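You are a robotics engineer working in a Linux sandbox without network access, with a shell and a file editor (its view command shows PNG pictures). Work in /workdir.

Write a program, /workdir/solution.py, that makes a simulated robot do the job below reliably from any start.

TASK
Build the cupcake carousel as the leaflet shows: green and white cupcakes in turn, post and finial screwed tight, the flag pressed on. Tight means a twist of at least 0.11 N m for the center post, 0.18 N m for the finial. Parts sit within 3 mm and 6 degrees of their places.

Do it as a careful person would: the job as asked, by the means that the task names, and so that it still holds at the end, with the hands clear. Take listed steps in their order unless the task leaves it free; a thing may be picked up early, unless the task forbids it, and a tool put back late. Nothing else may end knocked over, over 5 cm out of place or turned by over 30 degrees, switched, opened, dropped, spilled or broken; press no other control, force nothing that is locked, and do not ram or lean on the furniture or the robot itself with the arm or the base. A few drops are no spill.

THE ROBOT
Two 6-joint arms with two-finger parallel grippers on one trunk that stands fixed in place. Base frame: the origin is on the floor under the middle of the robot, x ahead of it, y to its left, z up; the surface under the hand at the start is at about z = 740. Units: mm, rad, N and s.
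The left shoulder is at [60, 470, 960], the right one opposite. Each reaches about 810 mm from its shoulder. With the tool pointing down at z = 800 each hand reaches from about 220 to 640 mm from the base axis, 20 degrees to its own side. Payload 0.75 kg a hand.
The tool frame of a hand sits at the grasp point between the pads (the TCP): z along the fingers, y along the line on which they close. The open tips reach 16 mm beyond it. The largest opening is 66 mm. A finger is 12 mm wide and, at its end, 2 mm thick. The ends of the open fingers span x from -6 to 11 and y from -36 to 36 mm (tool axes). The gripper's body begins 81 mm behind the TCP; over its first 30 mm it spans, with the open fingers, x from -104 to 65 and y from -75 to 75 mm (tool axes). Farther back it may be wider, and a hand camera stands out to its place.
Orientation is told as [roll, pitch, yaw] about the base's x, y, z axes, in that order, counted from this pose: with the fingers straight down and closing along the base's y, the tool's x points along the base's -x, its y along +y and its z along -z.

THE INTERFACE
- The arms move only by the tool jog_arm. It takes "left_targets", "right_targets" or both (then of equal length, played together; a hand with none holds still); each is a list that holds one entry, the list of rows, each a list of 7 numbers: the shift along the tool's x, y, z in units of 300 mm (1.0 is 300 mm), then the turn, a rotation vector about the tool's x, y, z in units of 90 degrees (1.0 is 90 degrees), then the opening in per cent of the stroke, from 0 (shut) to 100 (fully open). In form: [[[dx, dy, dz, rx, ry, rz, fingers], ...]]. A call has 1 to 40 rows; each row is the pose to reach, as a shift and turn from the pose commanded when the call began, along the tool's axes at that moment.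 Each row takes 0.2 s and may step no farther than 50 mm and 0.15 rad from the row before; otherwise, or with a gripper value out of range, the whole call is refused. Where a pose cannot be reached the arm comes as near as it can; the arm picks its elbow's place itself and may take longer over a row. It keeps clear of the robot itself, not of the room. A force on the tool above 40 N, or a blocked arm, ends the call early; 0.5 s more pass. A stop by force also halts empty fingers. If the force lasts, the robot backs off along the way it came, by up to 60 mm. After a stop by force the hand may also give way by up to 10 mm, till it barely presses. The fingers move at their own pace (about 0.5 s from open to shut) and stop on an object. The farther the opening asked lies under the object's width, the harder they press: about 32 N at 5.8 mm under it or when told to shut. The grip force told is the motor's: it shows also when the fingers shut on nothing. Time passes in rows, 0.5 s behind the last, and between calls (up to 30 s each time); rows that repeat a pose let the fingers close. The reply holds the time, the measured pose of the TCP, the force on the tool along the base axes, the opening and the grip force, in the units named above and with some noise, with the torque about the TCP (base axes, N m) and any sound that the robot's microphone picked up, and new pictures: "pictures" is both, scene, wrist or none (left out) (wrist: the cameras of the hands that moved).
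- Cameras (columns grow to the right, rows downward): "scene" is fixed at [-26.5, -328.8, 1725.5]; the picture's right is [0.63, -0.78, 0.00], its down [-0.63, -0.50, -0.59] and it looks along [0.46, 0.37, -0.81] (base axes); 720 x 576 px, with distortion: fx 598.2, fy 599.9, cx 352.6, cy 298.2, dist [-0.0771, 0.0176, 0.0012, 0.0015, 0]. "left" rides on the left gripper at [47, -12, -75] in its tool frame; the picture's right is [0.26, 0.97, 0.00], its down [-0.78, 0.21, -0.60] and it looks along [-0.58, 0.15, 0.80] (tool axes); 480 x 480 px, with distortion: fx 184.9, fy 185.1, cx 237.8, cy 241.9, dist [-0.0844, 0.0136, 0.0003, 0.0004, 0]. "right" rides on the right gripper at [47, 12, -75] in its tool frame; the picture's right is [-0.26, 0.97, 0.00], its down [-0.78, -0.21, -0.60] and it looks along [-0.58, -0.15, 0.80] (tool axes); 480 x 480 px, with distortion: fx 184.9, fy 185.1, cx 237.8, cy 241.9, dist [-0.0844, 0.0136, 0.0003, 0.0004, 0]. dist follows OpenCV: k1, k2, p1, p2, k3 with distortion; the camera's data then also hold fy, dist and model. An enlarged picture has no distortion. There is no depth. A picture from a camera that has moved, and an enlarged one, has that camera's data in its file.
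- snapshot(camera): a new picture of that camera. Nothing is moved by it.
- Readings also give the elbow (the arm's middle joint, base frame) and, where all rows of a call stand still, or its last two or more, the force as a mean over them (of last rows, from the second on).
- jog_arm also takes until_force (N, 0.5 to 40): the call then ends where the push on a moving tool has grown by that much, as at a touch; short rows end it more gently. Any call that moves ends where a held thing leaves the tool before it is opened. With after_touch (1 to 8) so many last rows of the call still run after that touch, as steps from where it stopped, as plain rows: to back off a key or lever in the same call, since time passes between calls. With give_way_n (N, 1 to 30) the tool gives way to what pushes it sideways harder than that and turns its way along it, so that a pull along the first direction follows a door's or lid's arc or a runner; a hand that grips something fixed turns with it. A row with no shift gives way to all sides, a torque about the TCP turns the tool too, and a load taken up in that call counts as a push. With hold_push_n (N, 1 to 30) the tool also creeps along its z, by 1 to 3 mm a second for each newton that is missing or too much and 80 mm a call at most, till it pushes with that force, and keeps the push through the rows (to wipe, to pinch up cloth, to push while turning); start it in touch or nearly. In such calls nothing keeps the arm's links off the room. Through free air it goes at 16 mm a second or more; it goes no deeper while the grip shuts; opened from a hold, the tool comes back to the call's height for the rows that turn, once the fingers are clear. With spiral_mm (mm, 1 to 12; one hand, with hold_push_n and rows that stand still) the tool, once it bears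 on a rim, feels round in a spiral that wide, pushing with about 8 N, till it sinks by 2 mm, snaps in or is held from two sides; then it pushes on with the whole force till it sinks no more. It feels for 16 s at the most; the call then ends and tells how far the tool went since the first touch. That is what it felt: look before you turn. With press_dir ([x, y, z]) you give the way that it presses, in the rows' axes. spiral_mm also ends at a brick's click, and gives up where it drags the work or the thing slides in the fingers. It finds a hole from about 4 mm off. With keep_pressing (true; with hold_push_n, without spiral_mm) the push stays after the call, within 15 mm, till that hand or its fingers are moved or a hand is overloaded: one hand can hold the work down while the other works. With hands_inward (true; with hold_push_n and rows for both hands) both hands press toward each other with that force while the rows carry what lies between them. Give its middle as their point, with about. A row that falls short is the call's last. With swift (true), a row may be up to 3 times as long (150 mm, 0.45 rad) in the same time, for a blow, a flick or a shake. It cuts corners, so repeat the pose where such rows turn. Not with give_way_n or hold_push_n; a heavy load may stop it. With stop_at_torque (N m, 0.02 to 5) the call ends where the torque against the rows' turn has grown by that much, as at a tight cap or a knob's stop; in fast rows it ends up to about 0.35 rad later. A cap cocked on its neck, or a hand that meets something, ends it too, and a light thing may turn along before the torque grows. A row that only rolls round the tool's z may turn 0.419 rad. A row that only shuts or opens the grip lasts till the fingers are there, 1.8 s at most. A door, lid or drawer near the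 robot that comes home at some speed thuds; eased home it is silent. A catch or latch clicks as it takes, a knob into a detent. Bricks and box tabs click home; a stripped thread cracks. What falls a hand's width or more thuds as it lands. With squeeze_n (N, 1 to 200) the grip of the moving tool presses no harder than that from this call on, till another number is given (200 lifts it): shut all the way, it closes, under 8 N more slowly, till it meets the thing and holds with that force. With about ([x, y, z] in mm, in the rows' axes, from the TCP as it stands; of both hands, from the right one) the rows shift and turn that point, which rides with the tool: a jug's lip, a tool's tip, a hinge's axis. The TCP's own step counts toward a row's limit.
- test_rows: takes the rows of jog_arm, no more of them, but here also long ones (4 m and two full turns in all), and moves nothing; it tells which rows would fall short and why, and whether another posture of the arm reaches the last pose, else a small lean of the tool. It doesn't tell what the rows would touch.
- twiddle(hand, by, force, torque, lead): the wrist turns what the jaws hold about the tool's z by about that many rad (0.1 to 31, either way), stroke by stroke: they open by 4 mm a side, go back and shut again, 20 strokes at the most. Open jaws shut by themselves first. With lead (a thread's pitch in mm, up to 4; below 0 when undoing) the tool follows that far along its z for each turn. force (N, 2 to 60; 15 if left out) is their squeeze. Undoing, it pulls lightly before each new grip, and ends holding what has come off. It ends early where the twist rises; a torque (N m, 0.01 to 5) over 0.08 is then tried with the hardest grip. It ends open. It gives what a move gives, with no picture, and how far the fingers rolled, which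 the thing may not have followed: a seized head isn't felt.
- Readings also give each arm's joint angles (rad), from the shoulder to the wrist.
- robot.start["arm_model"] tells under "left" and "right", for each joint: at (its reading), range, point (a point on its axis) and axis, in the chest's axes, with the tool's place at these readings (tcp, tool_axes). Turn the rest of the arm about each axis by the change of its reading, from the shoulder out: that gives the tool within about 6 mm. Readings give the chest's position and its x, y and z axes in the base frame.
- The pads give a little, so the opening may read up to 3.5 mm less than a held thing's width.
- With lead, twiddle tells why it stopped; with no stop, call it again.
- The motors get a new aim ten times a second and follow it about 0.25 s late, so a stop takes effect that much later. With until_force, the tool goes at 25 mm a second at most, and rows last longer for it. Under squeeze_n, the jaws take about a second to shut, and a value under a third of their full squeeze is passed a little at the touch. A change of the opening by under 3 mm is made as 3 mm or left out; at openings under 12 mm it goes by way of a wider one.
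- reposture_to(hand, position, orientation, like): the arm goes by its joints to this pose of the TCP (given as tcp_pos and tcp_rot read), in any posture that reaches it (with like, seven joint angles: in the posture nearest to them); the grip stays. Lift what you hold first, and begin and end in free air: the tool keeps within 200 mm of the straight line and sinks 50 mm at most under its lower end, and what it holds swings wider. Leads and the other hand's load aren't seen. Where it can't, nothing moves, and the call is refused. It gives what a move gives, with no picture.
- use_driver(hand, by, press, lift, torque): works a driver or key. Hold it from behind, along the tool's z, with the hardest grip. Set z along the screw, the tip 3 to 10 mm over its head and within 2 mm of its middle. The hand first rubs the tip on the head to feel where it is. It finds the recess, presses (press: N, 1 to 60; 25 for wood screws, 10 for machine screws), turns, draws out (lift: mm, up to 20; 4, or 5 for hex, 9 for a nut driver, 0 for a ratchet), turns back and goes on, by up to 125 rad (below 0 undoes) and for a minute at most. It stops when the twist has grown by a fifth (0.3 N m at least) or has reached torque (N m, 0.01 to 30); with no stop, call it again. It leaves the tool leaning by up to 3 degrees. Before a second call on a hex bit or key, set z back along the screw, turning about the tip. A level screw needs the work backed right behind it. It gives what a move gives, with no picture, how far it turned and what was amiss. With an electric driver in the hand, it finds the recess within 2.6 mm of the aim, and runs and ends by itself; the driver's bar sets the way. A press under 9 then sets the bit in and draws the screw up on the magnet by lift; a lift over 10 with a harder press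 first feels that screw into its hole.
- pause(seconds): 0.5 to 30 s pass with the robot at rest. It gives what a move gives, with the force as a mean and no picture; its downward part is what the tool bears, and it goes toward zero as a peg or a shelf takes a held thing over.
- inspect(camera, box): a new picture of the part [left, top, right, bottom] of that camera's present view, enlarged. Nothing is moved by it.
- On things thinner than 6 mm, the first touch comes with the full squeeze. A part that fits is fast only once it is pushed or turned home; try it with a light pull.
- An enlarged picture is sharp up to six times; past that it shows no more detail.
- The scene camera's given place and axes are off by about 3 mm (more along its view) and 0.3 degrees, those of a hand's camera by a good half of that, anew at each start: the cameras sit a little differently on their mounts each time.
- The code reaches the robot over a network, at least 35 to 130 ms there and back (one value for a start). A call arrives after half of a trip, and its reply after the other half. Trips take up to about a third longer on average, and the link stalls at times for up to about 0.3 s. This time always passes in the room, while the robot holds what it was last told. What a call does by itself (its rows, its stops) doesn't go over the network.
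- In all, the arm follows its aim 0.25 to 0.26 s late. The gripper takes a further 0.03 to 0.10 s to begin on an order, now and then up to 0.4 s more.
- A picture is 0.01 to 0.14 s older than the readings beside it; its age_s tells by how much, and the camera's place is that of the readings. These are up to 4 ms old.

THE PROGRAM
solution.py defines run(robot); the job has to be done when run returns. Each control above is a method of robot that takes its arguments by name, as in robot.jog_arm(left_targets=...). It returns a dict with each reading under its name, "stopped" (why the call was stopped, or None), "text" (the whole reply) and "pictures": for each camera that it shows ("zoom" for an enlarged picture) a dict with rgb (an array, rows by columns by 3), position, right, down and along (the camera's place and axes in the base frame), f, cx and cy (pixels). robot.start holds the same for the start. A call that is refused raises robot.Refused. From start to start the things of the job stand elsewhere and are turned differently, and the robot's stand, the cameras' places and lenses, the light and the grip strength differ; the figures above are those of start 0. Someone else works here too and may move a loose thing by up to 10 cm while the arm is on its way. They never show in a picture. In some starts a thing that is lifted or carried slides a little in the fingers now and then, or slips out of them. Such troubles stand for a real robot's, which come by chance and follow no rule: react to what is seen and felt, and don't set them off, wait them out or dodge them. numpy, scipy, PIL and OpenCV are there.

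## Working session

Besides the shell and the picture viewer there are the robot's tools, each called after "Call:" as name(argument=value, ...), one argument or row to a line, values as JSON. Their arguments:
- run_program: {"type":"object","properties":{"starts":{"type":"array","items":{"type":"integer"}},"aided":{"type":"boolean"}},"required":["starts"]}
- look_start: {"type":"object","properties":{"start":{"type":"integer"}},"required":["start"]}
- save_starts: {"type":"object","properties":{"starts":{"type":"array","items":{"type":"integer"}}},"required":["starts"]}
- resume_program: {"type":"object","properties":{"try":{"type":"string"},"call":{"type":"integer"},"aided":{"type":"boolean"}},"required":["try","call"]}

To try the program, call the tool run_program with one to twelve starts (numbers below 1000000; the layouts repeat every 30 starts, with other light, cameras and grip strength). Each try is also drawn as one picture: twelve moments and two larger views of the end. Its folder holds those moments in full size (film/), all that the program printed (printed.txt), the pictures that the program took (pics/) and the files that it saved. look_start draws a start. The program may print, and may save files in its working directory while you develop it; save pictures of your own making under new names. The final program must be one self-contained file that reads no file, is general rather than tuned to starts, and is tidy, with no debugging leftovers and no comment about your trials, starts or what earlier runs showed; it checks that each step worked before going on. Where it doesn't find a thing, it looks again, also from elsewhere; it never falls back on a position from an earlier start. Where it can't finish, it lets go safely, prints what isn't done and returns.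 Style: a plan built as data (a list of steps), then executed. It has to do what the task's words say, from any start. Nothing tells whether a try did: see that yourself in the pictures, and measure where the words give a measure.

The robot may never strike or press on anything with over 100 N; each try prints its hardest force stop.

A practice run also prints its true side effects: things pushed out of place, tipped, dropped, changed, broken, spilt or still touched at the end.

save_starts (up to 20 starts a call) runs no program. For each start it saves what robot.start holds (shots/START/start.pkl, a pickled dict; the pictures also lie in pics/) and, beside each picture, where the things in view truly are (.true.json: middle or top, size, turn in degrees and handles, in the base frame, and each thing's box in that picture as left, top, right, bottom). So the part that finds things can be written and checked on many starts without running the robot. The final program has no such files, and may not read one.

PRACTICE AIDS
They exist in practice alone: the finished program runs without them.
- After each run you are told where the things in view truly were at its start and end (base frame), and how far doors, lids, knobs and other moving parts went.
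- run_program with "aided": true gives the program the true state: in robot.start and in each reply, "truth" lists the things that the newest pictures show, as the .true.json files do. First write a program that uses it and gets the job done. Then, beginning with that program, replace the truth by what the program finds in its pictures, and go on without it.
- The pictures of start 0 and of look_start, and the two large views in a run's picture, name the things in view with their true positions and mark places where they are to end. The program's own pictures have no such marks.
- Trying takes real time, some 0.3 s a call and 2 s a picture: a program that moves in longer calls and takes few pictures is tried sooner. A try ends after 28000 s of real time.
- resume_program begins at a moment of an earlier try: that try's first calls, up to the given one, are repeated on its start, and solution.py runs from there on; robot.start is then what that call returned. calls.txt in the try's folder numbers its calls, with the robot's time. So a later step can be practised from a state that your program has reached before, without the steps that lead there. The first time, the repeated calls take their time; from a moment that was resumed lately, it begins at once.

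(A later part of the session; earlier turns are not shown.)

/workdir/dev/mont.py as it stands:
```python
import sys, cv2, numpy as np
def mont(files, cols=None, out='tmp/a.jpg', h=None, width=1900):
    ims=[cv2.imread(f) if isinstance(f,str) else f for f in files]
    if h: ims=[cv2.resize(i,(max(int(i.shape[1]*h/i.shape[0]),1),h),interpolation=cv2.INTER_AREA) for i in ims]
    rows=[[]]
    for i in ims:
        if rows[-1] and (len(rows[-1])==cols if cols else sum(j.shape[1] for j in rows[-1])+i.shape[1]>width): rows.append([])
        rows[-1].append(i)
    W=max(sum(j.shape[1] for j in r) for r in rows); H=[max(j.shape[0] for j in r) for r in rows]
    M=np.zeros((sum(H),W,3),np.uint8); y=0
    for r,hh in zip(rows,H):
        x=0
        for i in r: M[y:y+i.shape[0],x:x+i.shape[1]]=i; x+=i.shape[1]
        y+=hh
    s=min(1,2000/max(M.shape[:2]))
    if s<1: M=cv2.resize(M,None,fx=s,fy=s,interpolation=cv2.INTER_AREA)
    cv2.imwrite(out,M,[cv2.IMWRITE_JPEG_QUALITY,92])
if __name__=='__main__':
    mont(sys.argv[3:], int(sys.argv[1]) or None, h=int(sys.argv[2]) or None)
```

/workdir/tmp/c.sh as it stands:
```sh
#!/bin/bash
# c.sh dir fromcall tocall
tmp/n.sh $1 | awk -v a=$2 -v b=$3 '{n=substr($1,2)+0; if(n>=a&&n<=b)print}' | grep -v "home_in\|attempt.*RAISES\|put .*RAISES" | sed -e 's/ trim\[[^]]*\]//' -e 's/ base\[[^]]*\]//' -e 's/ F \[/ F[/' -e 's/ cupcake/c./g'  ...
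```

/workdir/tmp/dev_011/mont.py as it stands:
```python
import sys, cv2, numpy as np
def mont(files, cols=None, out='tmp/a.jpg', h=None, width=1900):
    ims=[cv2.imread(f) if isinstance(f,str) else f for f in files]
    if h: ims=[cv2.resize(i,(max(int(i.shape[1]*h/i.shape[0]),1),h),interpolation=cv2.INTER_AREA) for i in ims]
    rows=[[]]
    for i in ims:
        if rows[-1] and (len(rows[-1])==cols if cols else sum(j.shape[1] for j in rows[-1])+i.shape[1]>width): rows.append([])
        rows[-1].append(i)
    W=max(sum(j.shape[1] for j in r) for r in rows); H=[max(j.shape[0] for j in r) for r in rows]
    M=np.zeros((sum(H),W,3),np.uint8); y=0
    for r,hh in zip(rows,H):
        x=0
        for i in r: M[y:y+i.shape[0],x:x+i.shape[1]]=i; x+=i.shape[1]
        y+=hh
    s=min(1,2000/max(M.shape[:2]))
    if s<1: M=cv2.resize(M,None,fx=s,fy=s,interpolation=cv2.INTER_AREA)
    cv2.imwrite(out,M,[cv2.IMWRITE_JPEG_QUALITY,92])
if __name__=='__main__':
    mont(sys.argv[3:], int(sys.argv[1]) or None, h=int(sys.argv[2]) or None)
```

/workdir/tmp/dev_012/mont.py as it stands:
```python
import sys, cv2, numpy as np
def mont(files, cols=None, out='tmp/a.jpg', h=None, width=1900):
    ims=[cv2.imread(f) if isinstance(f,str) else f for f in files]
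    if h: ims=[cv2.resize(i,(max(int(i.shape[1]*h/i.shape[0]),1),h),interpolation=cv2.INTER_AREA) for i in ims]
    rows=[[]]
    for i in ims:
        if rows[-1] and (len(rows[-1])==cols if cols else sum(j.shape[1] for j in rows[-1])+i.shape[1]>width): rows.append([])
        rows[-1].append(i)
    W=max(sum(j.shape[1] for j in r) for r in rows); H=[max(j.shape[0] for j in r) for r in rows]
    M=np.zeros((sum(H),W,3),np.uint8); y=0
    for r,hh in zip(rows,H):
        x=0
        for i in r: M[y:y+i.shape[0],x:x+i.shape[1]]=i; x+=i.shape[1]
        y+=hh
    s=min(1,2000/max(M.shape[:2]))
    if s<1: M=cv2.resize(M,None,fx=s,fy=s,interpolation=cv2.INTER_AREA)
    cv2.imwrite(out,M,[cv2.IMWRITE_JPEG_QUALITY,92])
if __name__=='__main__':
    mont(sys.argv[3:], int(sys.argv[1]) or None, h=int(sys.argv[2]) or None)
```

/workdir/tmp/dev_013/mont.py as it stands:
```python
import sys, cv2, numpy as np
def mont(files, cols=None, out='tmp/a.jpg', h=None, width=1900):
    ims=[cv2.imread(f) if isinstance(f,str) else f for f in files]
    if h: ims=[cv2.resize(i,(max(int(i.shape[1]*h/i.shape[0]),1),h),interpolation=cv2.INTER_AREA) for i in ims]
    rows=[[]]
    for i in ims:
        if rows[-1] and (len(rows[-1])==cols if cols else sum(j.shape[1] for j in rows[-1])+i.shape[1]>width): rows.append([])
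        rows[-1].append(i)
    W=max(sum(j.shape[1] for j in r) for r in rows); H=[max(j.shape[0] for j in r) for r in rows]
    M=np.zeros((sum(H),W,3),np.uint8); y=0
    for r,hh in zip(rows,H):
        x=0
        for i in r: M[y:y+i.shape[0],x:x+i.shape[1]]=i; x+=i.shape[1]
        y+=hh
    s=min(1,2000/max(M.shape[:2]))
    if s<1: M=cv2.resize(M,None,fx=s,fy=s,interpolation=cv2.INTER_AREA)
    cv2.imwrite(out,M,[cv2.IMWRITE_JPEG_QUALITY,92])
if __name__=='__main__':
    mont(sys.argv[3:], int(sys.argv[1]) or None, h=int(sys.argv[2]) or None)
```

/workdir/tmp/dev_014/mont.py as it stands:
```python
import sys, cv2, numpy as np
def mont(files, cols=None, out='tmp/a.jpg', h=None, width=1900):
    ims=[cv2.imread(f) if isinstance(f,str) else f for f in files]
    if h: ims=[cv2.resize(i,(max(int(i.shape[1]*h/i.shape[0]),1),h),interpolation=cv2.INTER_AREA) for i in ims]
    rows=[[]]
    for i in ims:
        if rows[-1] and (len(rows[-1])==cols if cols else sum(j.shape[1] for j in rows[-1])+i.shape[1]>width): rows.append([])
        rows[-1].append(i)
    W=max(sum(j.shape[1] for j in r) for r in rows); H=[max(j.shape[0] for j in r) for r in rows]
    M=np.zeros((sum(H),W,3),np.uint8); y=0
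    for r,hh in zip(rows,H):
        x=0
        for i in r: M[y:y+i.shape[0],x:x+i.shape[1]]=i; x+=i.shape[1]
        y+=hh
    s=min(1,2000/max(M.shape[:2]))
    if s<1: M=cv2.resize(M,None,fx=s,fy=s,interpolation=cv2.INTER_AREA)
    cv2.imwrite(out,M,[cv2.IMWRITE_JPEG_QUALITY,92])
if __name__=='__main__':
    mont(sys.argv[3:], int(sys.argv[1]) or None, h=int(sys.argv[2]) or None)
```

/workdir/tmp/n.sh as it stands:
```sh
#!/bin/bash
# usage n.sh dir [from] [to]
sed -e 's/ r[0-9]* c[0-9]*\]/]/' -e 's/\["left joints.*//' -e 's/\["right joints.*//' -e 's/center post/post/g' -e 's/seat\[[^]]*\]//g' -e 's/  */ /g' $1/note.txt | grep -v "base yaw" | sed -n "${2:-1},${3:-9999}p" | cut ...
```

Call:
run_program(
  starts=[30,37,43,46,49,32,34,36,38,42,44,33],
  aided=true,
)

```text
start 30: the program ran to its end; ended at 1530 s after 1007 calls; force stops 0; side effects: none; picture: runs/014_start30/film.png
truly, at the start (base frame, mm): mirror drum middle [402.0, -385.0, 800.0], turned -19.0 degrees; mini cupcake middle [293.0, 491.0, 766.0], turned -105.0 degrees; mini cupcake middle [458.0, 324.0, 766.0], turned -32.0 degrees; mini cupcake middle [473.0, 415.0, 766.0], turned -27.0 degrees; mini cupcake middle [321.0, 328.0, 766.0], turned -22.0 degrees; mini cupcake middle [397.0, 608.0, 766.0], turned 66.0 degrees; mini cupcake middle [640.0, 635.0, 766.0], turned 119.0 degrees; twisted pole middle [572.0, 512.0, 810.0], turned -84.0 degrees; twisted pole middle [577.0, 472.0, 810.0], turned -84.0 degrees; twisted pole middle [581.0, 432.0, 810.0], turned -84.0 degrees; twisted pole middle [585.0, 392.0, 810.0], turned -84.0 degrees; twisted pole middle [590.0, 353.0, 810.0], turned -84.0 degrees; twisted pole middle [594.0, 313.0, 810.0], turned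 -84.0 degrees; striped canopy middle [571.0, -174.0, 774.0], turned 178.0 degrees; center post middle [284.0, -45.0, 842.0], turned -75.0 degrees; finial middle [291.0, 9.0, 754.0], turned 171.0 degrees
truly, at the end (base frame, mm): mirror drum middle [444.0, 150.0, 820.0], turned -108.0 degrees; mini cupcake middle [411.0, 208.0, 786.0], turned -68.0 degrees; mini cupcake middle [378.0, 151.0, 786.0], turned 105.0 degrees; mini cupcake middle [511.0, 150.0, 786.0], turned -146.0 degrees; mini cupcake middle [479.0, 93.0, 786.0], turned 115.0 degrees; mini cupcake middle [412.0, 92.0, 786.0], turned 51.0 degrees; mini cupcake middle [478.0, 208.0, 786.0], turned 62.0 degrees; twisted pole middle [531.0, 99.0, 828.0], turned -17.0 degrees; twisted pole middle [532.0, 199.0, 828.0], turned -84.0 degrees; twisted pole middle [358.0, 101.0, 828.0], turned -85.0 degrees; twisted pole middle [359.0, 201.0, 828.0], turned -68.0 degrees; twisted pole middle [444.0, 50.0, 828.0], turned -58.0 degrees; twisted pole middle [447.0, 250.0, 828.0], turned -84.0 degrees; striped canopy middle [445.0, 150.0, 900.0], turned 148.0 degrees; center post middle [445.0, 150.0, 852.0], turned -80.0 degrees; finial middle [445.0, 150.0, 953.0], turned 165.0 degrees
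steps done 17 t 1529.8

start 37: the program ran to its end; ended at 1386 s after 912 calls; force stops 0; side effects: none; picture: runs/014_start37/film.png
truly, at the start (base frame, mm): mirror drum middle [362.0, -332.0, 800.0], turned -47.0 degrees; mini cupcake middle [451.0, 474.0, 766.0], turned -71.0 degrees; mini cupcake middle [324.0, 608.0, 766.0], turned 90.0 degrees; mini cupcake middle [335.0, 438.0, 766.0], turned -140.0 degrees; mini cupcake middle [335.0, 83.0, 766.0], turned -60.0 degrees; mini cupcake middle [417.0, 583.0, 766.0], turned -33.0 degrees; mini cupcake middle [718.0, 446.0, 766.0], turned 64.0 degrees; twisted pole middle [548.0, 506.0, 810.0], turned -79.0 degrees; twisted pole middle [556.0, 466.0, 810.0], turned -79.0 degrees; twisted pole middle [564.0, 427.0, 810.0], turned -79.0 degrees; twisted pole middle [571.0, 388.0, 810.0], turned -79.0 degrees; twisted pole middle [579.0, 349.0, 810.0], turned -79.0 degrees; twisted pole middle [587.0, 309.0, 810.0], turned -79.0 degrees; striped canopy middle [584.0, -227.0, 774.0], turned 122.0 degrees; center post middle [352.0, -39.0, 842.0], turned -99.0 degrees; finial middle [293.0, -123.0, 754.0], turned -143.0 degrees
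truly, at the end (base frame, mm): mini cupcake middle [461.0, 208.0, 786.0], turned -87.0 degrees; mini cupcake middle [529.0, 92.0, 786.0], turned -43.0 degrees; mini cupcake middle [462.0, 92.0, 786.0], turned 75.0 degrees; mini cupcake middle [429.0, 149.0, 786.0], turned 101.0 degrees; twisted pole middle [495.0, 50.0, 828.0], turned -122.0 degrees; twisted pole middle [582.0, 200.0, 828.0], turned -102.0 degrees; twisted pole middle [582.0, 100.0, 828.0], turned -98.0 degrees; twisted pole middle [408.0, 200.0, 828.0], turned -79.0 degrees; twisted pole middle [495.0, 250.0, 828.0], turned -86.0 degrees; twisted pole middle [408.0, 100.0, 828.0], turned -94.0 degrees; striped canopy middle [495.0, 150.0, 900.0], turned -150.0 degrees; finial middle [495.0, 150.0, 953.0], turned -109.0 degrees; pennant flag middle [505.0, 162.0, 991.0], turned 50.0 degrees; pole block middle [567.0, 408.0, 750.0], turned -79.0 degrees
steps done 17 t 1386.3

start 43: the program ran to its end; ended at 1376 s after 927 calls; force stops 0; side effects: none; picture: runs/014_start43/film.png
truly, at the start (base frame, mm): mirror drum middle [285.0, -443.0, 800.0], turned -154.0 degrees; mini cupcake middle [410.0, 372.0, 766.0], turned 135.0 degrees; mini cupcake middle [286.0, 41.0, 766.0], turned 19.0 degrees; mini cupcake middle [623.0, 198.0, 766.0], turned -82.0 degrees; mini cupcake middle [289.0, 151.0, 766.0], turned -104.0 degrees; mini cupcake middle [395.0, 489.0, 766.0], turned -31.0 degrees; mini cupcake middle [637.0, 348.0, 766.0], turned 57.0 degrees; twisted pole middle [535.0, 415.0, 810.0], turned -89.0 degrees; twisted pole middle [535.0, 375.0, 810.0], turned -89.0 degrees; twisted pole middle [536.0, 335.0, 810.0], turned -89.0 degrees; twisted pole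 middle [537.0, 295.0, 810.0], turned -89.0 degrees; twisted pole middle [538.0, 255.0, 810.0], turned -89.0 degrees; twisted pole middle [539.0, 215.0, 810.0], turned -89.0 degrees; striped canopy middle [541.0, -272.0, 774.0], turned -85.0 degrees; center post middle [285.0, -189.0, 842.0], turned -75.0 degrees; finial middle [275.0, -233.0, 764.0], turned -31.0 degrees
truly, at the end (base frame, mm): mirror drum middle [445.0, 50.0, 820.0], turned 43.0 degrees; mini cupcake middle [411.0, -8.0, 786.0], turned -1.0 degrees; mini cupcake middle [478.0, -7.0, 786.0], turned 12.0 degrees; mini cupcake middle [412.0, 107.0, 786.0], turned -97.0 degrees; mini cupcake middle [512.0, 50.0, 786.0], turned -7.0 degrees; mini cupcake middle [378.0, 51.0, 786.0], turned 93.0 degrees; twisted pole middle [531.0, 0.0, 828.0], turned -6.0 degrees; twisted pole middle [445.0, -50.0, 828.0], turned -107.0 degrees; twisted pole middle [358.0, 100.0, 828.0], turned -89.0 degrees; twisted pole middle [358.0, 0.0, 828.0], turned -109.0 degrees; twisted pole middle [445.0, 150.0, 828.0], turned -89.0 degrees; twisted pole middle [531.0, 100.0, 828.0], turned -113.0 degrees; striped canopy middle [444.0, 50.0, 900.0], turned 30.0 degrees; center post middle [445.0, 50.0, 852.0], turned -71.0 degrees; finial middle [445.0, 50.0, 953.0], turned -119.0 degrees; pennant flag middle [437.0, 36.0, 991.0], turned -118.0 degrees
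steps done 17 t 1375.8

start 46: the program ran to its end; ended at 1398 s after 927 calls; force stops 0; side effects: none; picture: runs/014_start46/film.png
truly, at the start (base frame, mm): mirror drum middle [332.0, -392.0, 800.0], turned 158.0 degrees; mini cupcake middle [309.0, 438.0, 766.0], turned -86.0 degrees; mini cupcake middle [360.0, 364.0, 766.0], turned 81.0 degrees; mini cupcake middle [431.0, 581.0, 766.0], turned -95.0 degrees; mini cupcake middle [389.0, 303.0, 766.0], turned 93.0 degrees; mini cupcake middle [647.0, 445.0, 766.0], turned 55.0 degrees; mini cupcake middle [657.0, 526.0, 766.0], turned 172.0 degrees; twisted pole middle [494.0, 527.0, 810.0], turned -86.0 degrees; twisted pole middle [497.0, 488.0, 810.0], turned -86.0 degrees; twisted pole middle [499.0, 448.0, 810.0], turned -86.0 degrees; twisted pole middle [502.0, 408.0, 810.0], turned -86.0 degrees; twisted pole middle [505.0, 368.0, 810.0], turned -86.0 degrees; twisted pole middle [507.0, 328.0, 810.0], turned -86.0 degrees; striped canopy middle [476.0, -190.0, 774.0], turned 94.0 degrees; center post middle [285.0, -118.0, 842.0], turned -88.0 degrees; finial middle [282.0, 48.0, 754.0], turned -176.0 degrees
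truly, at the end (base frame, mm): mirror drum middle [445.0, 100.0, 820.0], turned -22.0 degrees; mini cupcake middle [512.0, 100.0, 786.0], turned -41.0 degrees; mini cupcake middle [378.0, 100.0, 786.0], turned -139.0 degrees; mini cupcake middle [412.0, 43.0, 786.0], turned -93.0 degrees; mini cupcake middle [479.0, 158.0, 786.0], turned 55.0 degrees; mini cupcake middle [412.0, 157.0, 786.0], turned 87.0 degrees; mini cupcake middle [478.0, 43.0, 786.0], turned 20.0 degrees; twisted pole middle [531.0, 50.0, 828.0], turned -3.0 degrees; twisted pole middle [532.0, 150.0, 828.0], turned -18.0 degrees; twisted pole middle [358.0, 150.0, 828.0], turned -94.0 degrees; twisted pole middle [358.0, 50.0, 828.0], turned -87.0 degrees; twisted pole middle [445.0, 200.0, 828.0], turned -86.0 degrees; twisted pole middle [445.0, 0.0, 828.0], turned 19.0 degrees; striped canopy middle [444.0, 101.0, 900.0], turned 30.0 degrees; finial middle [445.0, 100.0, 953.0], turned 43.0 degrees; pennant flag middle [437.0, 86.0, 991.0], turned -118.0 degrees
steps done 17 t 1397.7

start 49: the program ran to its end; ended at 1623 s after 1110 calls; force stops 0; side effects: none; picture: runs/014_start49/film.png
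truly, at the start (base frame, mm): mirror drum middle [405.0, -456.0, 800.0], turned -169.0 degrees; mini cupcake middle [469.0, 300.0, 766.0], turned -56.0 degrees; mini cupcake middle [764.0, 354.0, 766.0], turned -5.0 degrees; mini cupcake middle [535.0, 355.0, 766.0], turned 86.0 degrees; mini cupcake middle [442.0, 482.0, 766.0], turned -119.0 degrees; mini cupcake middle [688.0, 189.0, 766.0], turned 147.0 degrees; mini cupcake middle [425.0, 158.0, 766.0], turned -89.0 degrees; twisted pole middle [602.0, 414.0, 810.0], turned -87.0 degrees; twisted pole middle [604.0, 374.0, 810.0], turned -87.0 degrees; twisted pole middle [606.0, 334.0, 810.0], turned -87.0 degrees; twisted pole middle [608.0, 294.0, 810.0], turned -87.0 degrees; twisted pole middle [610.0, 254.0, 810.0], turned -87.0 degrees; twisted pole middle [612.0, 214.0, 810.0], turned -87.0 degrees; striped canopy middle [607.0, -370.0, 774.0], turned 172.0 degrees; center post middle [355.0, -171.0, 842.0], turned -83.0 degrees; finial middle [407.0, -229.0, 754.0], turned -13.0 degrees
truly, at the end (base frame, mm): mirror drum middle [495.0, 1.0, 820.0], turned 3.0 degrees; mini cupcake middle [561.0, -1.0, 786.0], turned 165.0 degrees; mini cupcake middle [428.0, 0.0, 786.0], turned 1.0 degrees; mini cupcake middle [461.0, -58.0, 786.0], turned -4.0 degrees; mini cupcake middle [528.0, 58.0, 786.0], turned 47.0 degrees; mini cupcake middle [462.0, 59.0, 786.0], turned 138.0 degrees; mini cupcake middle [527.0, -57.0, 786.0], turned -82.0 degrees; twisted pole middle [407.0, -49.0, 828.0], turned -145.0 degrees; twisted pole middle [408.0, 51.0, 828.0], turned -115.0 degrees; twisted pole middle [495.0, 100.0, 828.0], turned -92.0 degrees; twisted pole middle [494.0, -100.0, 828.0], turned -176.0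 degrees; twisted pole middle [580.0, -50.0, 828.0], turned 123.0 degrees; twisted pole middle [581.0, 50.0, 828.0], turned -113.0 degrees; striped canopy middle [495.0, 1.0, 900.0], turned -150.0 degrees; center post middle [494.0, 0.0, 852.0], turned -83.0 degrees; finial middle [494.0, 0.0, 953.0], turned -102.0 degrees
steps done 17 t 1623.0

start 32: the program ran to its end; ended at 1411 s after 942 calls; force stops 0; side effects: none; picture: runs/014_start32/film.png
truly, at the start (base frame, mm): mirror drum middle [345.0, -413.0, 800.0], turned 51.0 degrees; mini cupcake middle [468.0, 551.0, 766.0], turned -138.0 degrees; mini cupcake middle [611.0, 12.0, 766.0], turned -147.0 degrees; mini cupcake middle [436.0, 310.0, 766.0], turned 81.0 degrees; mini cupcake middle [351.0, 302.0, 766.0], turned 3.0 degrees; mini cupcake middle [561.0, 525.0, 766.0], turned -32.0 degrees; mini cupcake middle [646.0, 270.0, 766.0], turned 70.0 degrees; twisted pole middle [554.0, 410.0, 810.0], turned -87.0 degrees; twisted pole middle [556.0, 370.0, 810.0], turned -87.0 degrees; twisted pole middle [558.0, 330.0, 810.0], turned -87.0 degrees; twisted pole middle [560.0, 290.0, 810.0], turned -87.0 degrees; twisted pole middle [562.0, 250.0, 810.0], turned -87.0 degrees; twisted pole middle [564.0, 210.0, 810.0], turned -87.0 degrees; striped canopy middle [581.0, -260.0, 774.0], turned -79.0 degrees; center post middle [330.0, -188.0, 842.0], turned -100.0 degrees; finial middle [272.0, -13.0, 754.0], turned 165.0 degrees
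truly, at the end (base frame, mm): mirror drum middle [442.0, 49.0, 820.0], turned -34.0 degrees; mini cupcake middle [411.0, 108.0, 786.0], turned -174.0 degrees; mini cupcake middle [477.0, 106.0, 786.0], turned 171.0 degrees; mini cupcake middle [509.0, 47.0, 786.0], turned -135.0 degrees; mini cupcake middle [473.0, -10.0, 786.0], turned -108.0 degrees; mini cupcake middle [406.0, -8.0, 786.0], turned -39.0 degrees; mini cupcake middle [375.0, 52.0, 786.0], turned 53.0 degrees; twisted pole middle [445.0, 150.0, 828.0], turned -102.0 degrees; twisted pole middle [357.0, 102.0, 828.0], turned -101.0 degrees; twisted pole middle [354.0, 3.0, 828.0], turned -94.0 degrees; twisted pole middle [527.0, -3.0, 828.0], turned -119.0 degrees; twisted pole middle [438.0, -50.0, 828.0], turned -122.0 degrees; twisted pole middle [530.0, 97.0, 828.0], turned -120.0 degrees; striped canopy middle [442.0, 50.0, 900.0], turned 148.0 degrees; center post middle [442.0, 50.0, 852.0], turned -96.0 degrees; finial middle [442.0, 50.0, 953.0], turned 140.0 degrees
steps done 17 t 1411.0

start 34: the program ran to its end; ended at 1635 s after 1040 calls; force stops 0; side effects: none; picture: runs/014_start34/film.png
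truly, at the start (base frame, mm): mirror drum middle [449.0, -434.0, 800.0], turned -173.0 degrees; mini cupcake middle [337.0, 180.0, 766.0], turned -123.0 degrees; mini cupcake middle [333.0, 22.0, 766.0], turned -105.0 degrees; mini cupcake middle [743.0, 456.0, 766.0], turned 87.0 degrees; mini cupcake middle [597.0, 240.0, 766.0], turned 125.0 degrees; mini cupcake middle [382.0, 275.0, 766.0], turned 20.0 degrees; mini cupcake middle [328.0, 350.0, 766.0], turned 39.0 degrees; twisted pole middle [531.0, 494.0, 810.0], turned -90.0 degrees; twisted pole middle [531.0, 454.0, 810.0], turned -90.0 degrees; twisted pole middle [531.0, 414.0, 810.0], turned -90.0 degrees; twisted pole middle [531.0, 374.0, 810.0], turned -90.0 degrees; twisted pole middle [531.0, 334.0, 810.0], turned -90.0 degrees; twisted pole middle [531.0, 294.0, 810.0], turned -90.0 degrees; striped canopy middle [521.0, -215.0, 774.0], turned 179.0 degrees; center post middle [329.0, -178.0, 842.0], turned -86.0 degrees; finial middle [287.0, -359.0, 754.0], turned -153.0 degrees
truly, at the end (base frame, mm): mirror drum middle [493.0, 51.0, 820.0], turned 97.0 degrees; mini cupcake middle [560.0, 50.0, 786.0], turned 88.0 degrees; mini cupcake middle [526.0, -7.0, 786.0], turned -136.0 degrees; mini cupcake middle [461.0, 109.0, 786.0], turned 78.0 degrees; mini cupcake middle [426.0, 53.0, 786.0], turned 150.0 degrees; mini cupcake middle [458.0, -7.0, 786.0], turned 123.0 degrees; mini cupcake middle [528.0, 108.0, 786.0], turned -139.0 degrees; twisted pole middle [578.0, -1.0, 828.0], turned -6.0 degrees; twisted pole middle [491.0, -49.0, 828.0], turned -6.0 degrees; twisted pole middle [407.0, 103.0, 828.0], turned -105.0 degrees; twisted pole middle [405.0, 3.0, 828.0], turned -107.0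 degrees; twisted pole middle [495.0, 151.0, 828.0], turned -107.0 degrees; twisted pole middle [580.0, 100.0, 828.0], turned -116.0 degrees; striped canopy middle [492.0, 52.0, 900.0], turned 89.0 degrees; center post middle [493.0, 51.0, 852.0], turned 122.0 degrees; finial middle [493.0, 51.0, 953.0], turned -138.0 degrees
steps done 17 t 1634.5

start 36: the program ran to its end; ended at 1368 s after 968 calls; force stops 0; side effects: none; picture: runs/014_start36/film.png
truly, at the start (base frame, mm): mirror drum middle [434.0, -328.0, 800.0], turned 68.0 degrees; mini cupcake middle [345.0, 312.0, 766.0], turned 157.0 degrees; mini cupcake middle [334.0, -36.0, 766.0], turned 169.0 degrees; mini cupcake middle [475.0, 396.0, 766.0], turned -72.0 degrees; mini cupcake middle [460.0, 216.0, 766.0], turned -22.0 degrees; mini cupcake middle [412.0, 320.0, 766.0], turned 22.0 degrees; mini cupcake middle [378.0, 424.0, 766.0], turned 171.0 degrees; twisted pole middle [638.0, 433.0, 810.0], turned -101.0 degrees; twisted pole middle [631.0, 393.0, 810.0], turned -101.0 degrees; twisted pole middle [624.0, 354.0, 810.0], turned -101.0 degrees; twisted pole middle [616.0, 315.0, 810.0], turned -101.0 degrees; twisted pole middle [609.0, 275.0, 810.0], turned -101.0 degrees; twisted pole middle [601.0, 236.0, 810.0], turned -101.0 degrees; striped canopy middle [637.0, -238.0, 774.0], turned -2.0 degrees; center post middle [352.0, -126.0, 842.0], turned -95.0 degrees; finial middle [416.0, -214.0, 754.0], turned 137.0 degrees
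truly, at the end (base frame, mm): mirror drum middle [494.0, 51.0, 820.0], turned -43.0 degrees; mini cupcake middle [561.0, 51.0, 786.0], turned -23.0 degrees; mini cupcake middle [528.0, -6.0, 786.0], turned 61.0 degrees; mini cupcake middle [461.0, 108.0, 786.0], turned -81.0 degrees; mini cupcake middle [461.0, -7.0, 786.0], turned 176.0 degrees; mini cupcake middle [427.0, 51.0, 786.0], turned -81.0 degrees; twisted pole middle [407.0, 1.0, 828.0], turned -108.0 degrees; twisted pole middle [407.0, 101.0, 828.0], turned -121.0 degrees; twisted pole middle [580.0, 1.0, 828.0], turned -124.0 degrees; twisted pole middle [494.0, -49.0, 828.0], turned -132.0 degrees; twisted pole middle [494.0, 151.0, 828.0], turned -109.0 degrees; twisted pole middle [580.0, 101.0, 828.0], turned -116.0 degrees; striped canopy middle [494.0, 52.0, 900.0], turned 30.0 degrees; finial middle [494.0, 51.0, 953.0], turned 110.0 degrees; pennant flag middle [488.0, 36.0, 991.0], turned -111.0 degrees
steps done 17 t 1368.2

start 38: the program ran to its end; ended at 1375 s after 947 calls; force stops 0; side effects: none; picture: runs/014_start38/film.png
truly, at the start (base frame, mm): mirror drum middle [345.0, -446.0, 800.0], turned 106.0 degrees; mini cupcake middle [535.0, 276.0, 766.0], turned 123.0 degrees; mini cupcake middle [398.0, 422.0, 766.0], turned -18.0 degrees; mini cupcake middle [509.0, 468.0, 766.0], turned -39.0 degrees; mini cupcake middle [380.0, 281.0, 766.0], turned -145.0 degrees; mini cupcake middle [596.0, 365.0, 766.0], turned 90.0 degrees; mini cupcake middle [455.0, 341.0, 766.0], turned 109.0 degrees; twisted pole middle [673.0, 346.0, 810.0], turned -91.0 degrees; twisted pole middle [672.0, 306.0, 810.0], turned -91.0 degrees; twisted pole middle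 [672.0, 266.0, 810.0], turned -91.0 degrees; twisted pole middle [671.0, 227.0, 810.0], turned -91.0 degrees; twisted pole middle [671.0, 187.0, 810.0], turned -91.0 degrees; twisted pole middle [670.0, 147.0, 810.0], turned -91.0 degrees; striped canopy middle [598.0, -270.0, 774.0], turned 83.0 degrees; center post middle [364.0, -181.0, 842.0], turned -72.0 degrees; finial middle [293.0, -204.0, 754.0], turned 59.0 degrees
truly, at the end (base frame, mm): mini cupcake middle [459.0, -8.0, 786.0], turned 22.0 degrees; mini cupcake middle [425.0, 50.0, 786.0], turned 156.0 degrees; mini cupcake middle [561.0, 50.0, 786.0], turned 140.0 degrees; mini cupcake middle [527.0, 108.0, 786.0], turned 179.0 degrees; mini cupcake middle [460.0, 108.0, 786.0], turned 76.0 degrees; mini cupcake middle [527.0, -7.0, 786.0], turned 74.0 degrees; twisted pole middle [579.0, 0.0, 828.0], turned -99.0 degrees; twisted pole middle [580.0, 100.0, 828.0], turned -114.0 degrees; twisted pole middle [492.0, -50.0, 828.0], turned -129.0 degrees; twisted pole middle [494.0, 150.0, 828.0], turned -76.0 degrees; twisted pole middle [406.0, 1.0, 828.0], turned -97.0 degrees; twisted pole middle [407.0, 101.0, 828.0], turned -60.0 degrees; striped canopy middle [493.0, 50.0, 900.0], turned 149.0 degrees; finial middle [493.0, 50.0, 953.0], turned 171.0 degrees; pennant flag middle [481.0, 40.0, 991.0], turned -140.0 degrees; peg block middle [386.0, -250.0, 750.0], turned -72.0 degrees
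steps done 17 t 1374.8

start 42: the program ran to its end; ended at 1530 s after 1041 calls; force stops 0; side effects: none; picture: runs/014_start42/film.png
truly, at the start (base frame, mm): mirror drum middle [418.0, -330.0, 800.0], turned 94.0 degrees; mini cupcake middle [340.0, -36.0, 766.0], turned 179.0 degrees; mini cupcake middle [401.0, 415.0, 766.0], turned -92.0 degrees; mini cupcake middle [700.0, 334.0, 766.0], turned -62.0 degrees; mini cupcake middle [315.0, 259.0, 766.0], turned -63.0 degrees; mini cupcake middle [404.0, 227.0, 766.0], turned -101.0 degrees; mini cupcake middle [392.0, 531.0, 766.0], turned 90.0 degrees; twisted pole middle [504.0, 392.0, 810.0], turned -62.0 degrees; twisted pole middle [523.0, 357.0, 810.0], turned -62.0 degrees; twisted pole middle [542.0, 322.0, 810.0], turned -62.0 degrees; twisted pole middle [561.0, 286.0, 810.0], turned -62.0 degrees; twisted pole middle [580.0, 251.0, 810.0], turned -62.0 degrees; twisted pole middle [599.0, 216.0, 810.0], turned -62.0 degrees; striped canopy middle [608.0, -286.0, 774.0], turned 81.0 degrees; center post middle [331.0, -118.0, 842.0], turned -80.0 degrees; finial middle [303.0, -415.0, 754.0], turned 109.0 degrees
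truly, at the end (base frame, mm): mirror drum middle [493.0, 49.0, 820.0], turned -89.0 degrees; mini cupcake middle [459.0, -7.0, 786.0], turned 138.0 degrees; mini cupcake middle [527.0, -8.0, 786.0], turned -64.0 degrees; mini cupcake middle [462.0, 107.0, 786.0], turned -46.0 degrees; mini cupcake middle [528.0, 107.0, 786.0], turned 61.0 degrees; mini cupcake middle [561.0, 49.0, 786.0], turned 98.0 degrees; mini cupcake middle [426.0, 51.0, 786.0], turned 179.0 degrees; twisted pole middle [581.0, 98.0, 828.0], turned -85.0 degrees; twisted pole middle [580.0, -1.0, 828.0], turned -97.0 degrees; twisted pole middle [493.0, -51.0, 828.0], turned -93.0 degrees; twisted pole middle [495.0, 149.0, 828.0], turned -73.0 degrees; twisted pole middle [407.0, 1.0, 828.0], turned -84.0 degrees; twisted pole middle [408.0, 101.0, 828.0], turned -75.0 degrees; striped canopy middle [494.0, 50.0, 900.0], turned 149.0 degrees; center post middle [494.0, 49.0, 852.0], turned -66.0 degrees; finial middle [494.0, 49.0, 953.0], turned -83.0 degrees
steps done 17 t 1530.4

start 44: the program ran to its end; ended at 1615 s after 1064 calls; force stops 0; side effects: none; picture: runs/014_start44/film.png
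truly, at the start (base frame, mm): mirror drum middle [325.0, -439.0, 800.0], turned 3.0 degrees; mini cupcake middle [400.0, 229.0, 766.0], turned -24.0 degrees; mini cupcake middle [652.0, 71.0, 766.0], turned -78.0 degrees; mini cupcake middle [424.0, 414.0, 766.0], turned 95.0 degrees; mini cupcake middle [322.0, 296.0, 766.0], turned -137.0 degrees; mini cupcake middle [691.0, 304.0, 766.0], turned 90.0 degrees; mini cupcake middle [484.0, 374.0, 766.0], turned -84.0 degrees; twisted pole middle [560.0, 412.0, 810.0], turned -76.0 degrees; twisted pole middle [570.0, 373.0, 810.0], turned -76.0 degrees; twisted pole middle [579.0, 334.0, 810.0], turned -76.0 degrees; twisted pole middle [589.0, 295.0, 810.0], turned -76.0 degrees; twisted pole middle [598.0, 256.0, 810.0], turned -76.0 degrees; twisted pole middle [608.0, 217.0, 810.0], turned -76.0 degrees; striped canopy middle [601.0, -258.0, 774.0], turned -90.0 degrees; center post middle [377.0, -144.0, 842.0], turned -79.0 degrees; finial middle [330.0, -36.0, 754.0], turned -175.0 degrees
truly, at the end (base frame, mm): mini cupcake middle [460.0, -8.0, 786.0], turned -123.0 degrees; mini cupcake middle [428.0, 50.0, 786.0], turned -36.0 degrees; mini cupcake middle [561.0, 49.0, 786.0], turned 136.0 degrees; mini cupcake middle [527.0, -7.0, 786.0], turned -55.0 degrees; mini cupcake middle [461.0, 108.0, 786.0], turned 59.0 degrees; mini cupcake middle [529.0, 108.0, 786.0], turned -140.0 degrees; twisted pole middle [407.0, 1.0, 828.0], turned -107.0 degrees; twisted pole middle [495.0, 150.0, 828.0], turned -84.0 degrees; twisted pole middle [408.0, 101.0, 828.0], turned -87.0 degrees; twisted pole middle [580.0, -1.0, 828.0], turned -87.0 degrees; twisted pole middle [581.0, 99.0, 828.0], turned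 -94.0 degrees; twisted pole middle [493.0, -50.0, 828.0], turned -109.0 degrees; striped canopy middle [494.0, 51.0, 900.0], turned -151.0 degrees; finial middle [494.0, 50.0, 953.0], turned 145.0 degrees; pennant flag middle [480.0, 43.0, 991.0], turned -153.0 degrees
steps done 17 t 1615.4

start 33: the program ran to its end; ended at 1378 s after 910 calls; force stops 0; side effects: none; picture: runs/014_start33/film.png
truly, at the start (base frame, mm): mirror drum middle [304.0, -380.0, 800.0], turned 41.0 degrees; mini cupcake middle [275.0, 152.0, 766.0], turned 105.0 degrees; mini cupcake middle [426.0, 456.0, 766.0], turned -60.0 degrees; mini cupcake middle [636.0, 263.0, 766.0], turned -44.0 degrees; mini cupcake middle [316.0, 342.0, 766.0], turned -92.0 degrees; mini cupcake middle [632.0, 374.0, 766.0], turned -161.0 degrees; mini cupcake middle [291.0, 418.0, 766.0], turned -137.0 degrees; twisted pole middle [543.0, 512.0, 810.0], turned -100.0 degrees; twisted pole middle [536.0, 473.0, 810.0], turned -100.0 degrees; twisted pole middle [529.0, 433.0, 810.0], turned -100.0 degrees; twisted pole middle [523.0, 394.0, 810.0], turned -100.0 degrees; twisted pole middle [516.0, 354.0, 810.0], turned -100.0 degrees; twisted pole middle [509.0, 315.0, 810.0], turned -100.0 degrees; striped canopy middle [551.0, -207.0, 774.0], turned 128.0 degrees; center post middle [333.0, -90.0, 842.0], turned -93.0 degrees; finial middle [277.0, -250.0, 753.0], turned 178.0 degrees
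truly, at the end (base frame, mm): mirror drum middle [445.0, 101.0, 820.0], turned 176.0 degrees; mini cupcake middle [411.0, 43.0, 786.0], turned 171.0 degrees; mini cupcake middle [478.0, 158.0, 786.0], turned -136.0 degrees; mini cupcake middle [412.0, 159.0, 786.0], turned 149.0 degrees; mini cupcake middle [379.0, 100.0, 786.0], turned 133.0 degrees; twisted pole middle [531.0, 50.0, 828.0], turned -130.0 degrees; twisted pole middle [358.0, 50.0, 828.0], turned -100.0 degrees; twisted pole middle [358.0, 151.0, 828.0], turned -108.0 degrees; twisted pole middle [531.0, 150.0, 828.0], turned -83.0 degrees; twisted pole middle [445.0, 200.0, 828.0], turned -96.0 degrees; twisted pole middle [445.0, 0.0, 828.0], turned -124.0 degrees; striped canopy middle [445.0, 101.0, 900.0], turned -150.0 degrees; center post middle [445.0, 100.0, 852.0], turned -86.0 degrees; finial middle [445.0, 100.0, 953.0], turned 104.0 degrees; pennant flag middle [440.0, 85.0, 991.0], turned -108.0 degrees; pole block middle [526.0, 414.0, 750.0], turned -100.0 degrees
steps done 17 t 1378.2
```

```bash
cd /workdir; cp solution.py tmp/solution_014.py; for d in runs/014_*; do echo "== $d $(tail -n1 $d/note.txt | cut -c1-40)"; grep PRINT $d/note.txt | sed -e 's/ r[0-9]* c[0-9]*\]/]/' -e 's/PRINT Trying again: //' | grep -v "is built" | cut -c1-90; done; for d in runs/014_*; do tmp/n.sh $d | grep -A12 best_press | grep "best_press\|shut_on\|press .*14.00" | sed -e 's/(14.00[^)]*)//' -e 's/^[^]]*\]//' -e 's/None//' | tr '\n' ' ' | cut -c1-230; echo; done
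```

```text
== runs/014_start30 [1007 1530s r1800 c139] end
[222 345s] the right arm was stopped: stopped in row 6 (right hand): the held thing left t
[222 345s] the drum slipped out of the fingers.
[334 547s] the white cupcake does not go into its place.
[357 574s] the white cupcake does not go into its place.
[394 635s] the white cupcake does not go into its place.
== runs/014_start32 [942 1411s r1699 c123] end
[387 605s] the green cupcake does not go into its place.
[429 650s] no hand can bring a white cupcake to its place.
== runs/014_start33 [910 1378s r1698 c122] end
[648 939s] the finial is not where it was.
== runs/014_start34 [1040 1634s r1936 c142] end
[329 516s] the white cupcake is not where it was.
[404 650s] the green cupcake is not home.
[431 691s] the green cupcake does not go into its place.
[466 739s] the green cupcake is not home.
== runs/014_start36 [968 1368s r1674 c112] end
== runs/014_start37 [912 1386s r1748 c134] end
[336 546s] the green cupcake is not where it was.
[430 688s] the white cupcake does not go into its place.
[620 933s] the canopy can't be put there as it is held.
[621 933s] the canopy can't be put there as it is held.
== runs/014_start38 [947 1375s r1717 c108] end
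== runs/014_start42 [1041 1530s r1889 c127] end
[613 899s] the pole does not go into its place.
[700 995s] the canopy is not where it was.
== runs/014_start43 [927 1376s r1661 c119] end
[266 412s] the green cupcake is not where it was.
== runs/014_start44 [1064 1615s r1896 c136] end
[291 432s] the green cupcake does not go into its place.
[303 442s] the green cupcake does not go into its place.
[339 503s] the green cupcake is not home.
[745 1089s] the canopy does not go into its place.
[746 1089s] the canopy can't be put there as it is held.
== runs/014_start46 [927 1398s r1643 c107] end
[248 402s] the drum does not go into its place.
== runs/014_start49 [1110 1623s r1862 c127] end
[314 469s] the green cupcake does not go into its place.
[327 479s] the green cupcake does not go into its place.
[464 697s] no hand can bring a green cupcake to its place.
 best_press flag -> (left T[ 6.1 -0. 38.4] lean44)   shut_on left flag 4.30 ->  gap 2.7 force 32.5  press left  ->  tcp[ 448.1 158.8 1002.7] gap2.7 push30 F[2.2, -1.2, 24.7] snap 

 best_press flag -> (right T[ 6.1 -0. 38.4] lean44)   shut_on right flag 4.30 ->  gap 2.8 force 32.9  press right  ->  tcp[ 437. 45. 1003.5] gap2.8 push38 F[7.3, 9.9, 29.1] snap 

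 best_press flag -> (right T[ 6.1 -0. 38.4] lean44)   shut_on right flag 4.30 ->  gap 2.8 force 33.0  press right  ->  tcp[ 439.8 91.5 1000.5] gap2.8 push30 F[3.0, 4.9, 17.1] snap 

 best_press flag -> (right T[ 6.1 -0. 38.4] lean44)   shut_on right flag 4.30 ->  gap 2.8 force 32.8  press right  ->  tcp[489.3 48.4 999.3] gap2.8 push30 F[2.0, 0.2, 21.5] snap 

 best_press flag -> (left T[-6. -0.8 38.4] lean44)   shut_on left flag 4.30 ->  gap 2.6 force 32.8  press left  ->  tcp[ 497.4 56. 1000.9] gap2.6 push30 F[-1.6, -0.1, 21.9] snap 

 best_press flag -> (left T[-6. 0.8 38.4] lean44)   shut_on left flag 4.30 ->  gap 3.2 force 31.8  press left  ->  tcp[ 499. 145.4 1001.3] gap3.2 push30 F[-0.3, 3.0, 21.5] snap 

 best_press flag -> (right T[ 6.1 -0. 38.4] lean44)   shut_on right flag 4.30 ->  gap 2.8 force 29.8  press right  ->  tcp[ 491.1 44.7 1001.4] gap2.8 push38 F[8.0, 9.5, 19.7] snap 

 best_press flag -> (right T[ 6.1 -0. 38.4] lean44)   shut_on right flag 4.30 ->  gap 2.8 force 33.1  press right  ->  tcp[ 496.3 41.9 1000.8] gap2.8 push30 F[0.1, 1.3, 19.1] snap 

 best_press flag -> (right T[ 6.1 -0. 38.4] lean44)   shut_on right flag 4.30 ->  gap 2.7 force 33.7  press right  ->  tcp[445.2 44.3 998.6] gap2.7 push38 F[3.3, 2.7, 20.9] snap 

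 best_press flag -> (right T[ 6.1 -0. 38.4] lean44)   shut_on right flag 4.30 ->  gap 2.7 force 27.3  press right  ->  tcp[ 486.5 47.5 1001.3] gap2.7 push38 F[7.2, 6.3, 19.4] snap 

 best_press flag -> (right T[ 6.1 -0. 38.4] lean44)   shut_on right flag 4.30 ->  gap 2.9 force 28.9  press right  ->  tcp[ 446.8 94.1 1001.5] gap2.9 push30 F[5.4, 7.6, 20.4] snap 

 best_press flag -> (right T[ 6.1 -0. 38.4] lean44)   shut_on right flag 4.30 ->  gap 2.9 force 32.3  press right  ->  tcp[ 492.6 0.6 1005.9] gap2.9 push30 F[2.5, 2.9, 19.1] snap 
```

```bash
cd /workdir && S='s/ true.*//'; W=150 tmp/c.sh runs/014_start30 316 336 | sed "$S" | cut -c1-140; echo; W=150 tmp/c.sh runs/014_start44 275 292 | sed "$S"| cut -c1-140
```

```text
[317] shut_on left whitec. -> None gap 36.6 force 1.9
[319] check_grip left -> 0.76 grip[ 2. 0.1 -0.7][-0.1 1.8 0. ] gap36.6
[319] placing left -> (0.80 T[479.3 96.3 794.4] lean2) 
[324] check_seat left whitec. -> (0.74 0.89) off[-2.9 2.7 13.9] tilt[ 1.2 -0.6] grip[ 2.3 0.3 -1.2][-0.5 1.6 0. ] gap36.6 trim[-0.2 0.3 -0.
[325] line err [-1.5 3.8 -6.2] off[-1.8 4.1 5.8] tilt[ 0.6 -0.6] F[2.4, -2.2, -0.9]
[329] line err [-0.2 -0.5 -0.9] off[-0.2 -0.5 -3.4] tilt[0. 0.] F[1.2, -1.3, 1.9]
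[330] press left [1.] -> None off[-1.4 -0.1 -9. ] tilt[ 0.4 -0.1] push1 F[-1.8, 0.9, 1.6] 
[333] check_seat left whitec. -> (0.50 0.89) off[ -1.2 1.1 -13.9] tilt[-0.3 -1.9] grip[2.8 0.2 4.1][-0.1 0.1 0. ] gap34.3 trim[ 0. 0.6 -0.6
[334] line err [-0.8 0.4 -3.3] off[-2.1 1.6 14.7] tilt[-0.2 -2. ] F[0.1, 0.8, -3.4]
[334] PRINT Trying again: the whitec. does not go into its place.
[334] >> mend whitec.3 [1]
[335] check_grip left -> 0.72 grip[-0.2 1.2 2.2][-0.1 -0.5 0. ] gap33.7
[335] >> attempt whitec.3
[335] placing left -> (0.72 T[479.9 93.9 797.2] lean-0) 

[275] check_grip left -> 0.36 grip[1.4 0.8 1.7][-0.2 -1.1 0.2] gap34.2
[275] placing left -> (0.48 T[560.6 58.1 796.1] lean43) 
[281] check_seat left greenc. -> (0.78 0.86) off[ 0.4 0.7 22.2] tilt[-0.7 0.9] grip[ 1.2 0.4 -0.1][-0.5 -2. 0.7] gap34.2 trim[-0.5 -0.2 -0.
[282] line err [1. 1.1 0.8] off[ 1. 1. 12.8] tilt[0.1 0.2] F[-8.8, 5.1, 0.4]
[286] line err [ 0.2 -0.9 2.3] off[ 0.3 -1.1 -0.2] tilt[-0.1 0.3] F[-5.9, 3.1, 3.1]
[287] press left [1.] -> None off[ 0.2 -1.5 -0.4] tilt[-0.1 0.4] push1 F[-6.9, 4.7, 3.2] 
[290] check_seat left greenc. -> (0.75 0.85) off[-0.5 -3.4 0.1] tilt[0.1 5.7] grip[ 2. 0.1 -0.2][-0.5 -7.4 0.6] gap34.2 trim[-0.3 -0.2 -0.5
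[291] line err [ 0.1 0.3 -1.6] off[-0.5 -3. 16.4] tilt[0.3 5.4] F[8.6, -5.1, -3.6]
[291] PRINT Trying again: the greenc. does not go into its place.
[291] >> mend greenc.2 [1]
[292] check_grip left -> 0.60 grip[ 3. -0.2 -1.3][-0.2 -9.4 0.3] gap34.0
[292] >> attempt greenc.2
[292] placing left -> (0.19 T[561.4 55.1 794.5] lean35) 
```

```bash
cd /workdir && S='s/ grip\[.*gap[0-9.]*//'; W=190 tmp/c.sh runs/014_start34 388 404 | sed "$S" | cut -c1-140; echo; W=190 tmp/c.sh runs/014_start34 452 466 | sed "$S" | cut -c1-140; echo; W=190 tmp/c.sh runs/014_start44 325 339 | sed "$S"| cut -c1-140; python3 dev/mont.py 1 330 runs/014_start34/v0404* runs/014_start34/v0466* runs/014_start44/v0339*
```

```text
[392] check_seat left greenc. -> (0.73 0.81) off[ 2. 1.3 18.5] tilt[ 0.5 -0.4] mid[465.
[393] line err [ 0.4 -0.1 1.7] off[ 0.4 -0.1 13.7] tilt[0.1 0. ] F[1.3, -1.0, 2.1]
[395] line err [1.4 0.3 1.6] off[ 1.7 0.1 -0.8] tilt[-0.5 0.4] F[0.1, 0.3, 3.2]
[396] press left [1.] -> None off[ 2.1 -1.1 -0.6] tilt[-0.5 0.6] push1 F[0.0, 0.8, 2.9] 
[399] check_seat left greenc. -> (0.72 0.78) off[-0.7 0.2 0.2] tilt[ 5.1 -1.2] mid[464
[404] check_seat left greenc. -> (0.73 0.83) off[-1.2 0. 0.4] tilt[ 5.2 -0.6] mid[464.2 -5
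[404] PRINT Trying again: the greenc. is not home.
[404] >> mend greenc.5 [1]
[404] >> attempt greenc.5
[404] choose [1] [6] -> (right greenc. T[ 3.5 -1.4 35.3] lean22 ) 

[454] check_seat right greenc. -> (0.73 0.84) off[-0.9 0.4 18.4] tilt[-0.3 -1.5] mid[462.6 
[455] line err [ 0.3 -1. -0.4] off[ 0.3 -1.1 11.6] tilt[-0. 0.1] F[-4.8, -6.1, 1.2]
[457] line err [1.1 1. 3.3] off[1.3 1.3 0.8] tilt[-0.4 -0.5] F[1.5, 1.7, 3.6]
[458] press right [1.] -> None off[ 1.1 0.7 -0.3] tilt[-0.4 -0.4] push1 F[-1.0, -1.2, 2.9] 
[461] check_seat right greenc. -> (0.70 0.83) off[1.1 2.5 1.5] tilt[-1.5 -4.5] mid[464.3 -
[466] check_seat right greenc. -> (0.80 0.83) off[2.2 1.8 0.8] tilt[-4.2 -2.7] mid[464.4 -5.2
[466] PRINT Trying again: the greenc. is not home.
[466] >> mend greenc.5 [3]
[466] >> attempt greenc.5
[466] choose [1] [6] -> (right greenc. T[ 0.5 -0.3 27.9] lean12 ) 

[327] check_seat left greenc. -> (0.77 0.87) off[ 1.2 -2. 21.2] tilt[-0.4 0.9] mid[562.2
[328] line err [ 1.5 -0.3 2.3] off[ 1.6 -0.5 14.3] tilt[-0.1 0.3] F[-3.0, 3.1, 1.9]
[330] line err [ 2.5 -0.9 3.6] off[ 2.9 -1.2 1.1] tilt[-0.7 0.5] F[0.4, 0.2, 0.3]
[331] press left [1.] -> None off[ 2.8 -1.8 0.5] tilt[-0.6 0.6] push1 F[-3.0, 1.4, 2.9] 
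[334] check_seat left greenc. -> (0.73 0.86) off[2.3 0.9 0.8] tilt[-0.5 -4.7] mid[563.4
[339] check_seat left greenc. -> (0.73 0.87) off[2.1 1.4 0.5] tilt[-3.1 -4. ] mid[562.2 52
[339] PRINT Trying again: the greenc. is not home.
[339] >> mend greenc.2 [3]
[339] >> attempt greenc.2
[339] choose [1] [6] -> (left greenc. T[ 5.5 5.5 32.3] lean51 ) 
```

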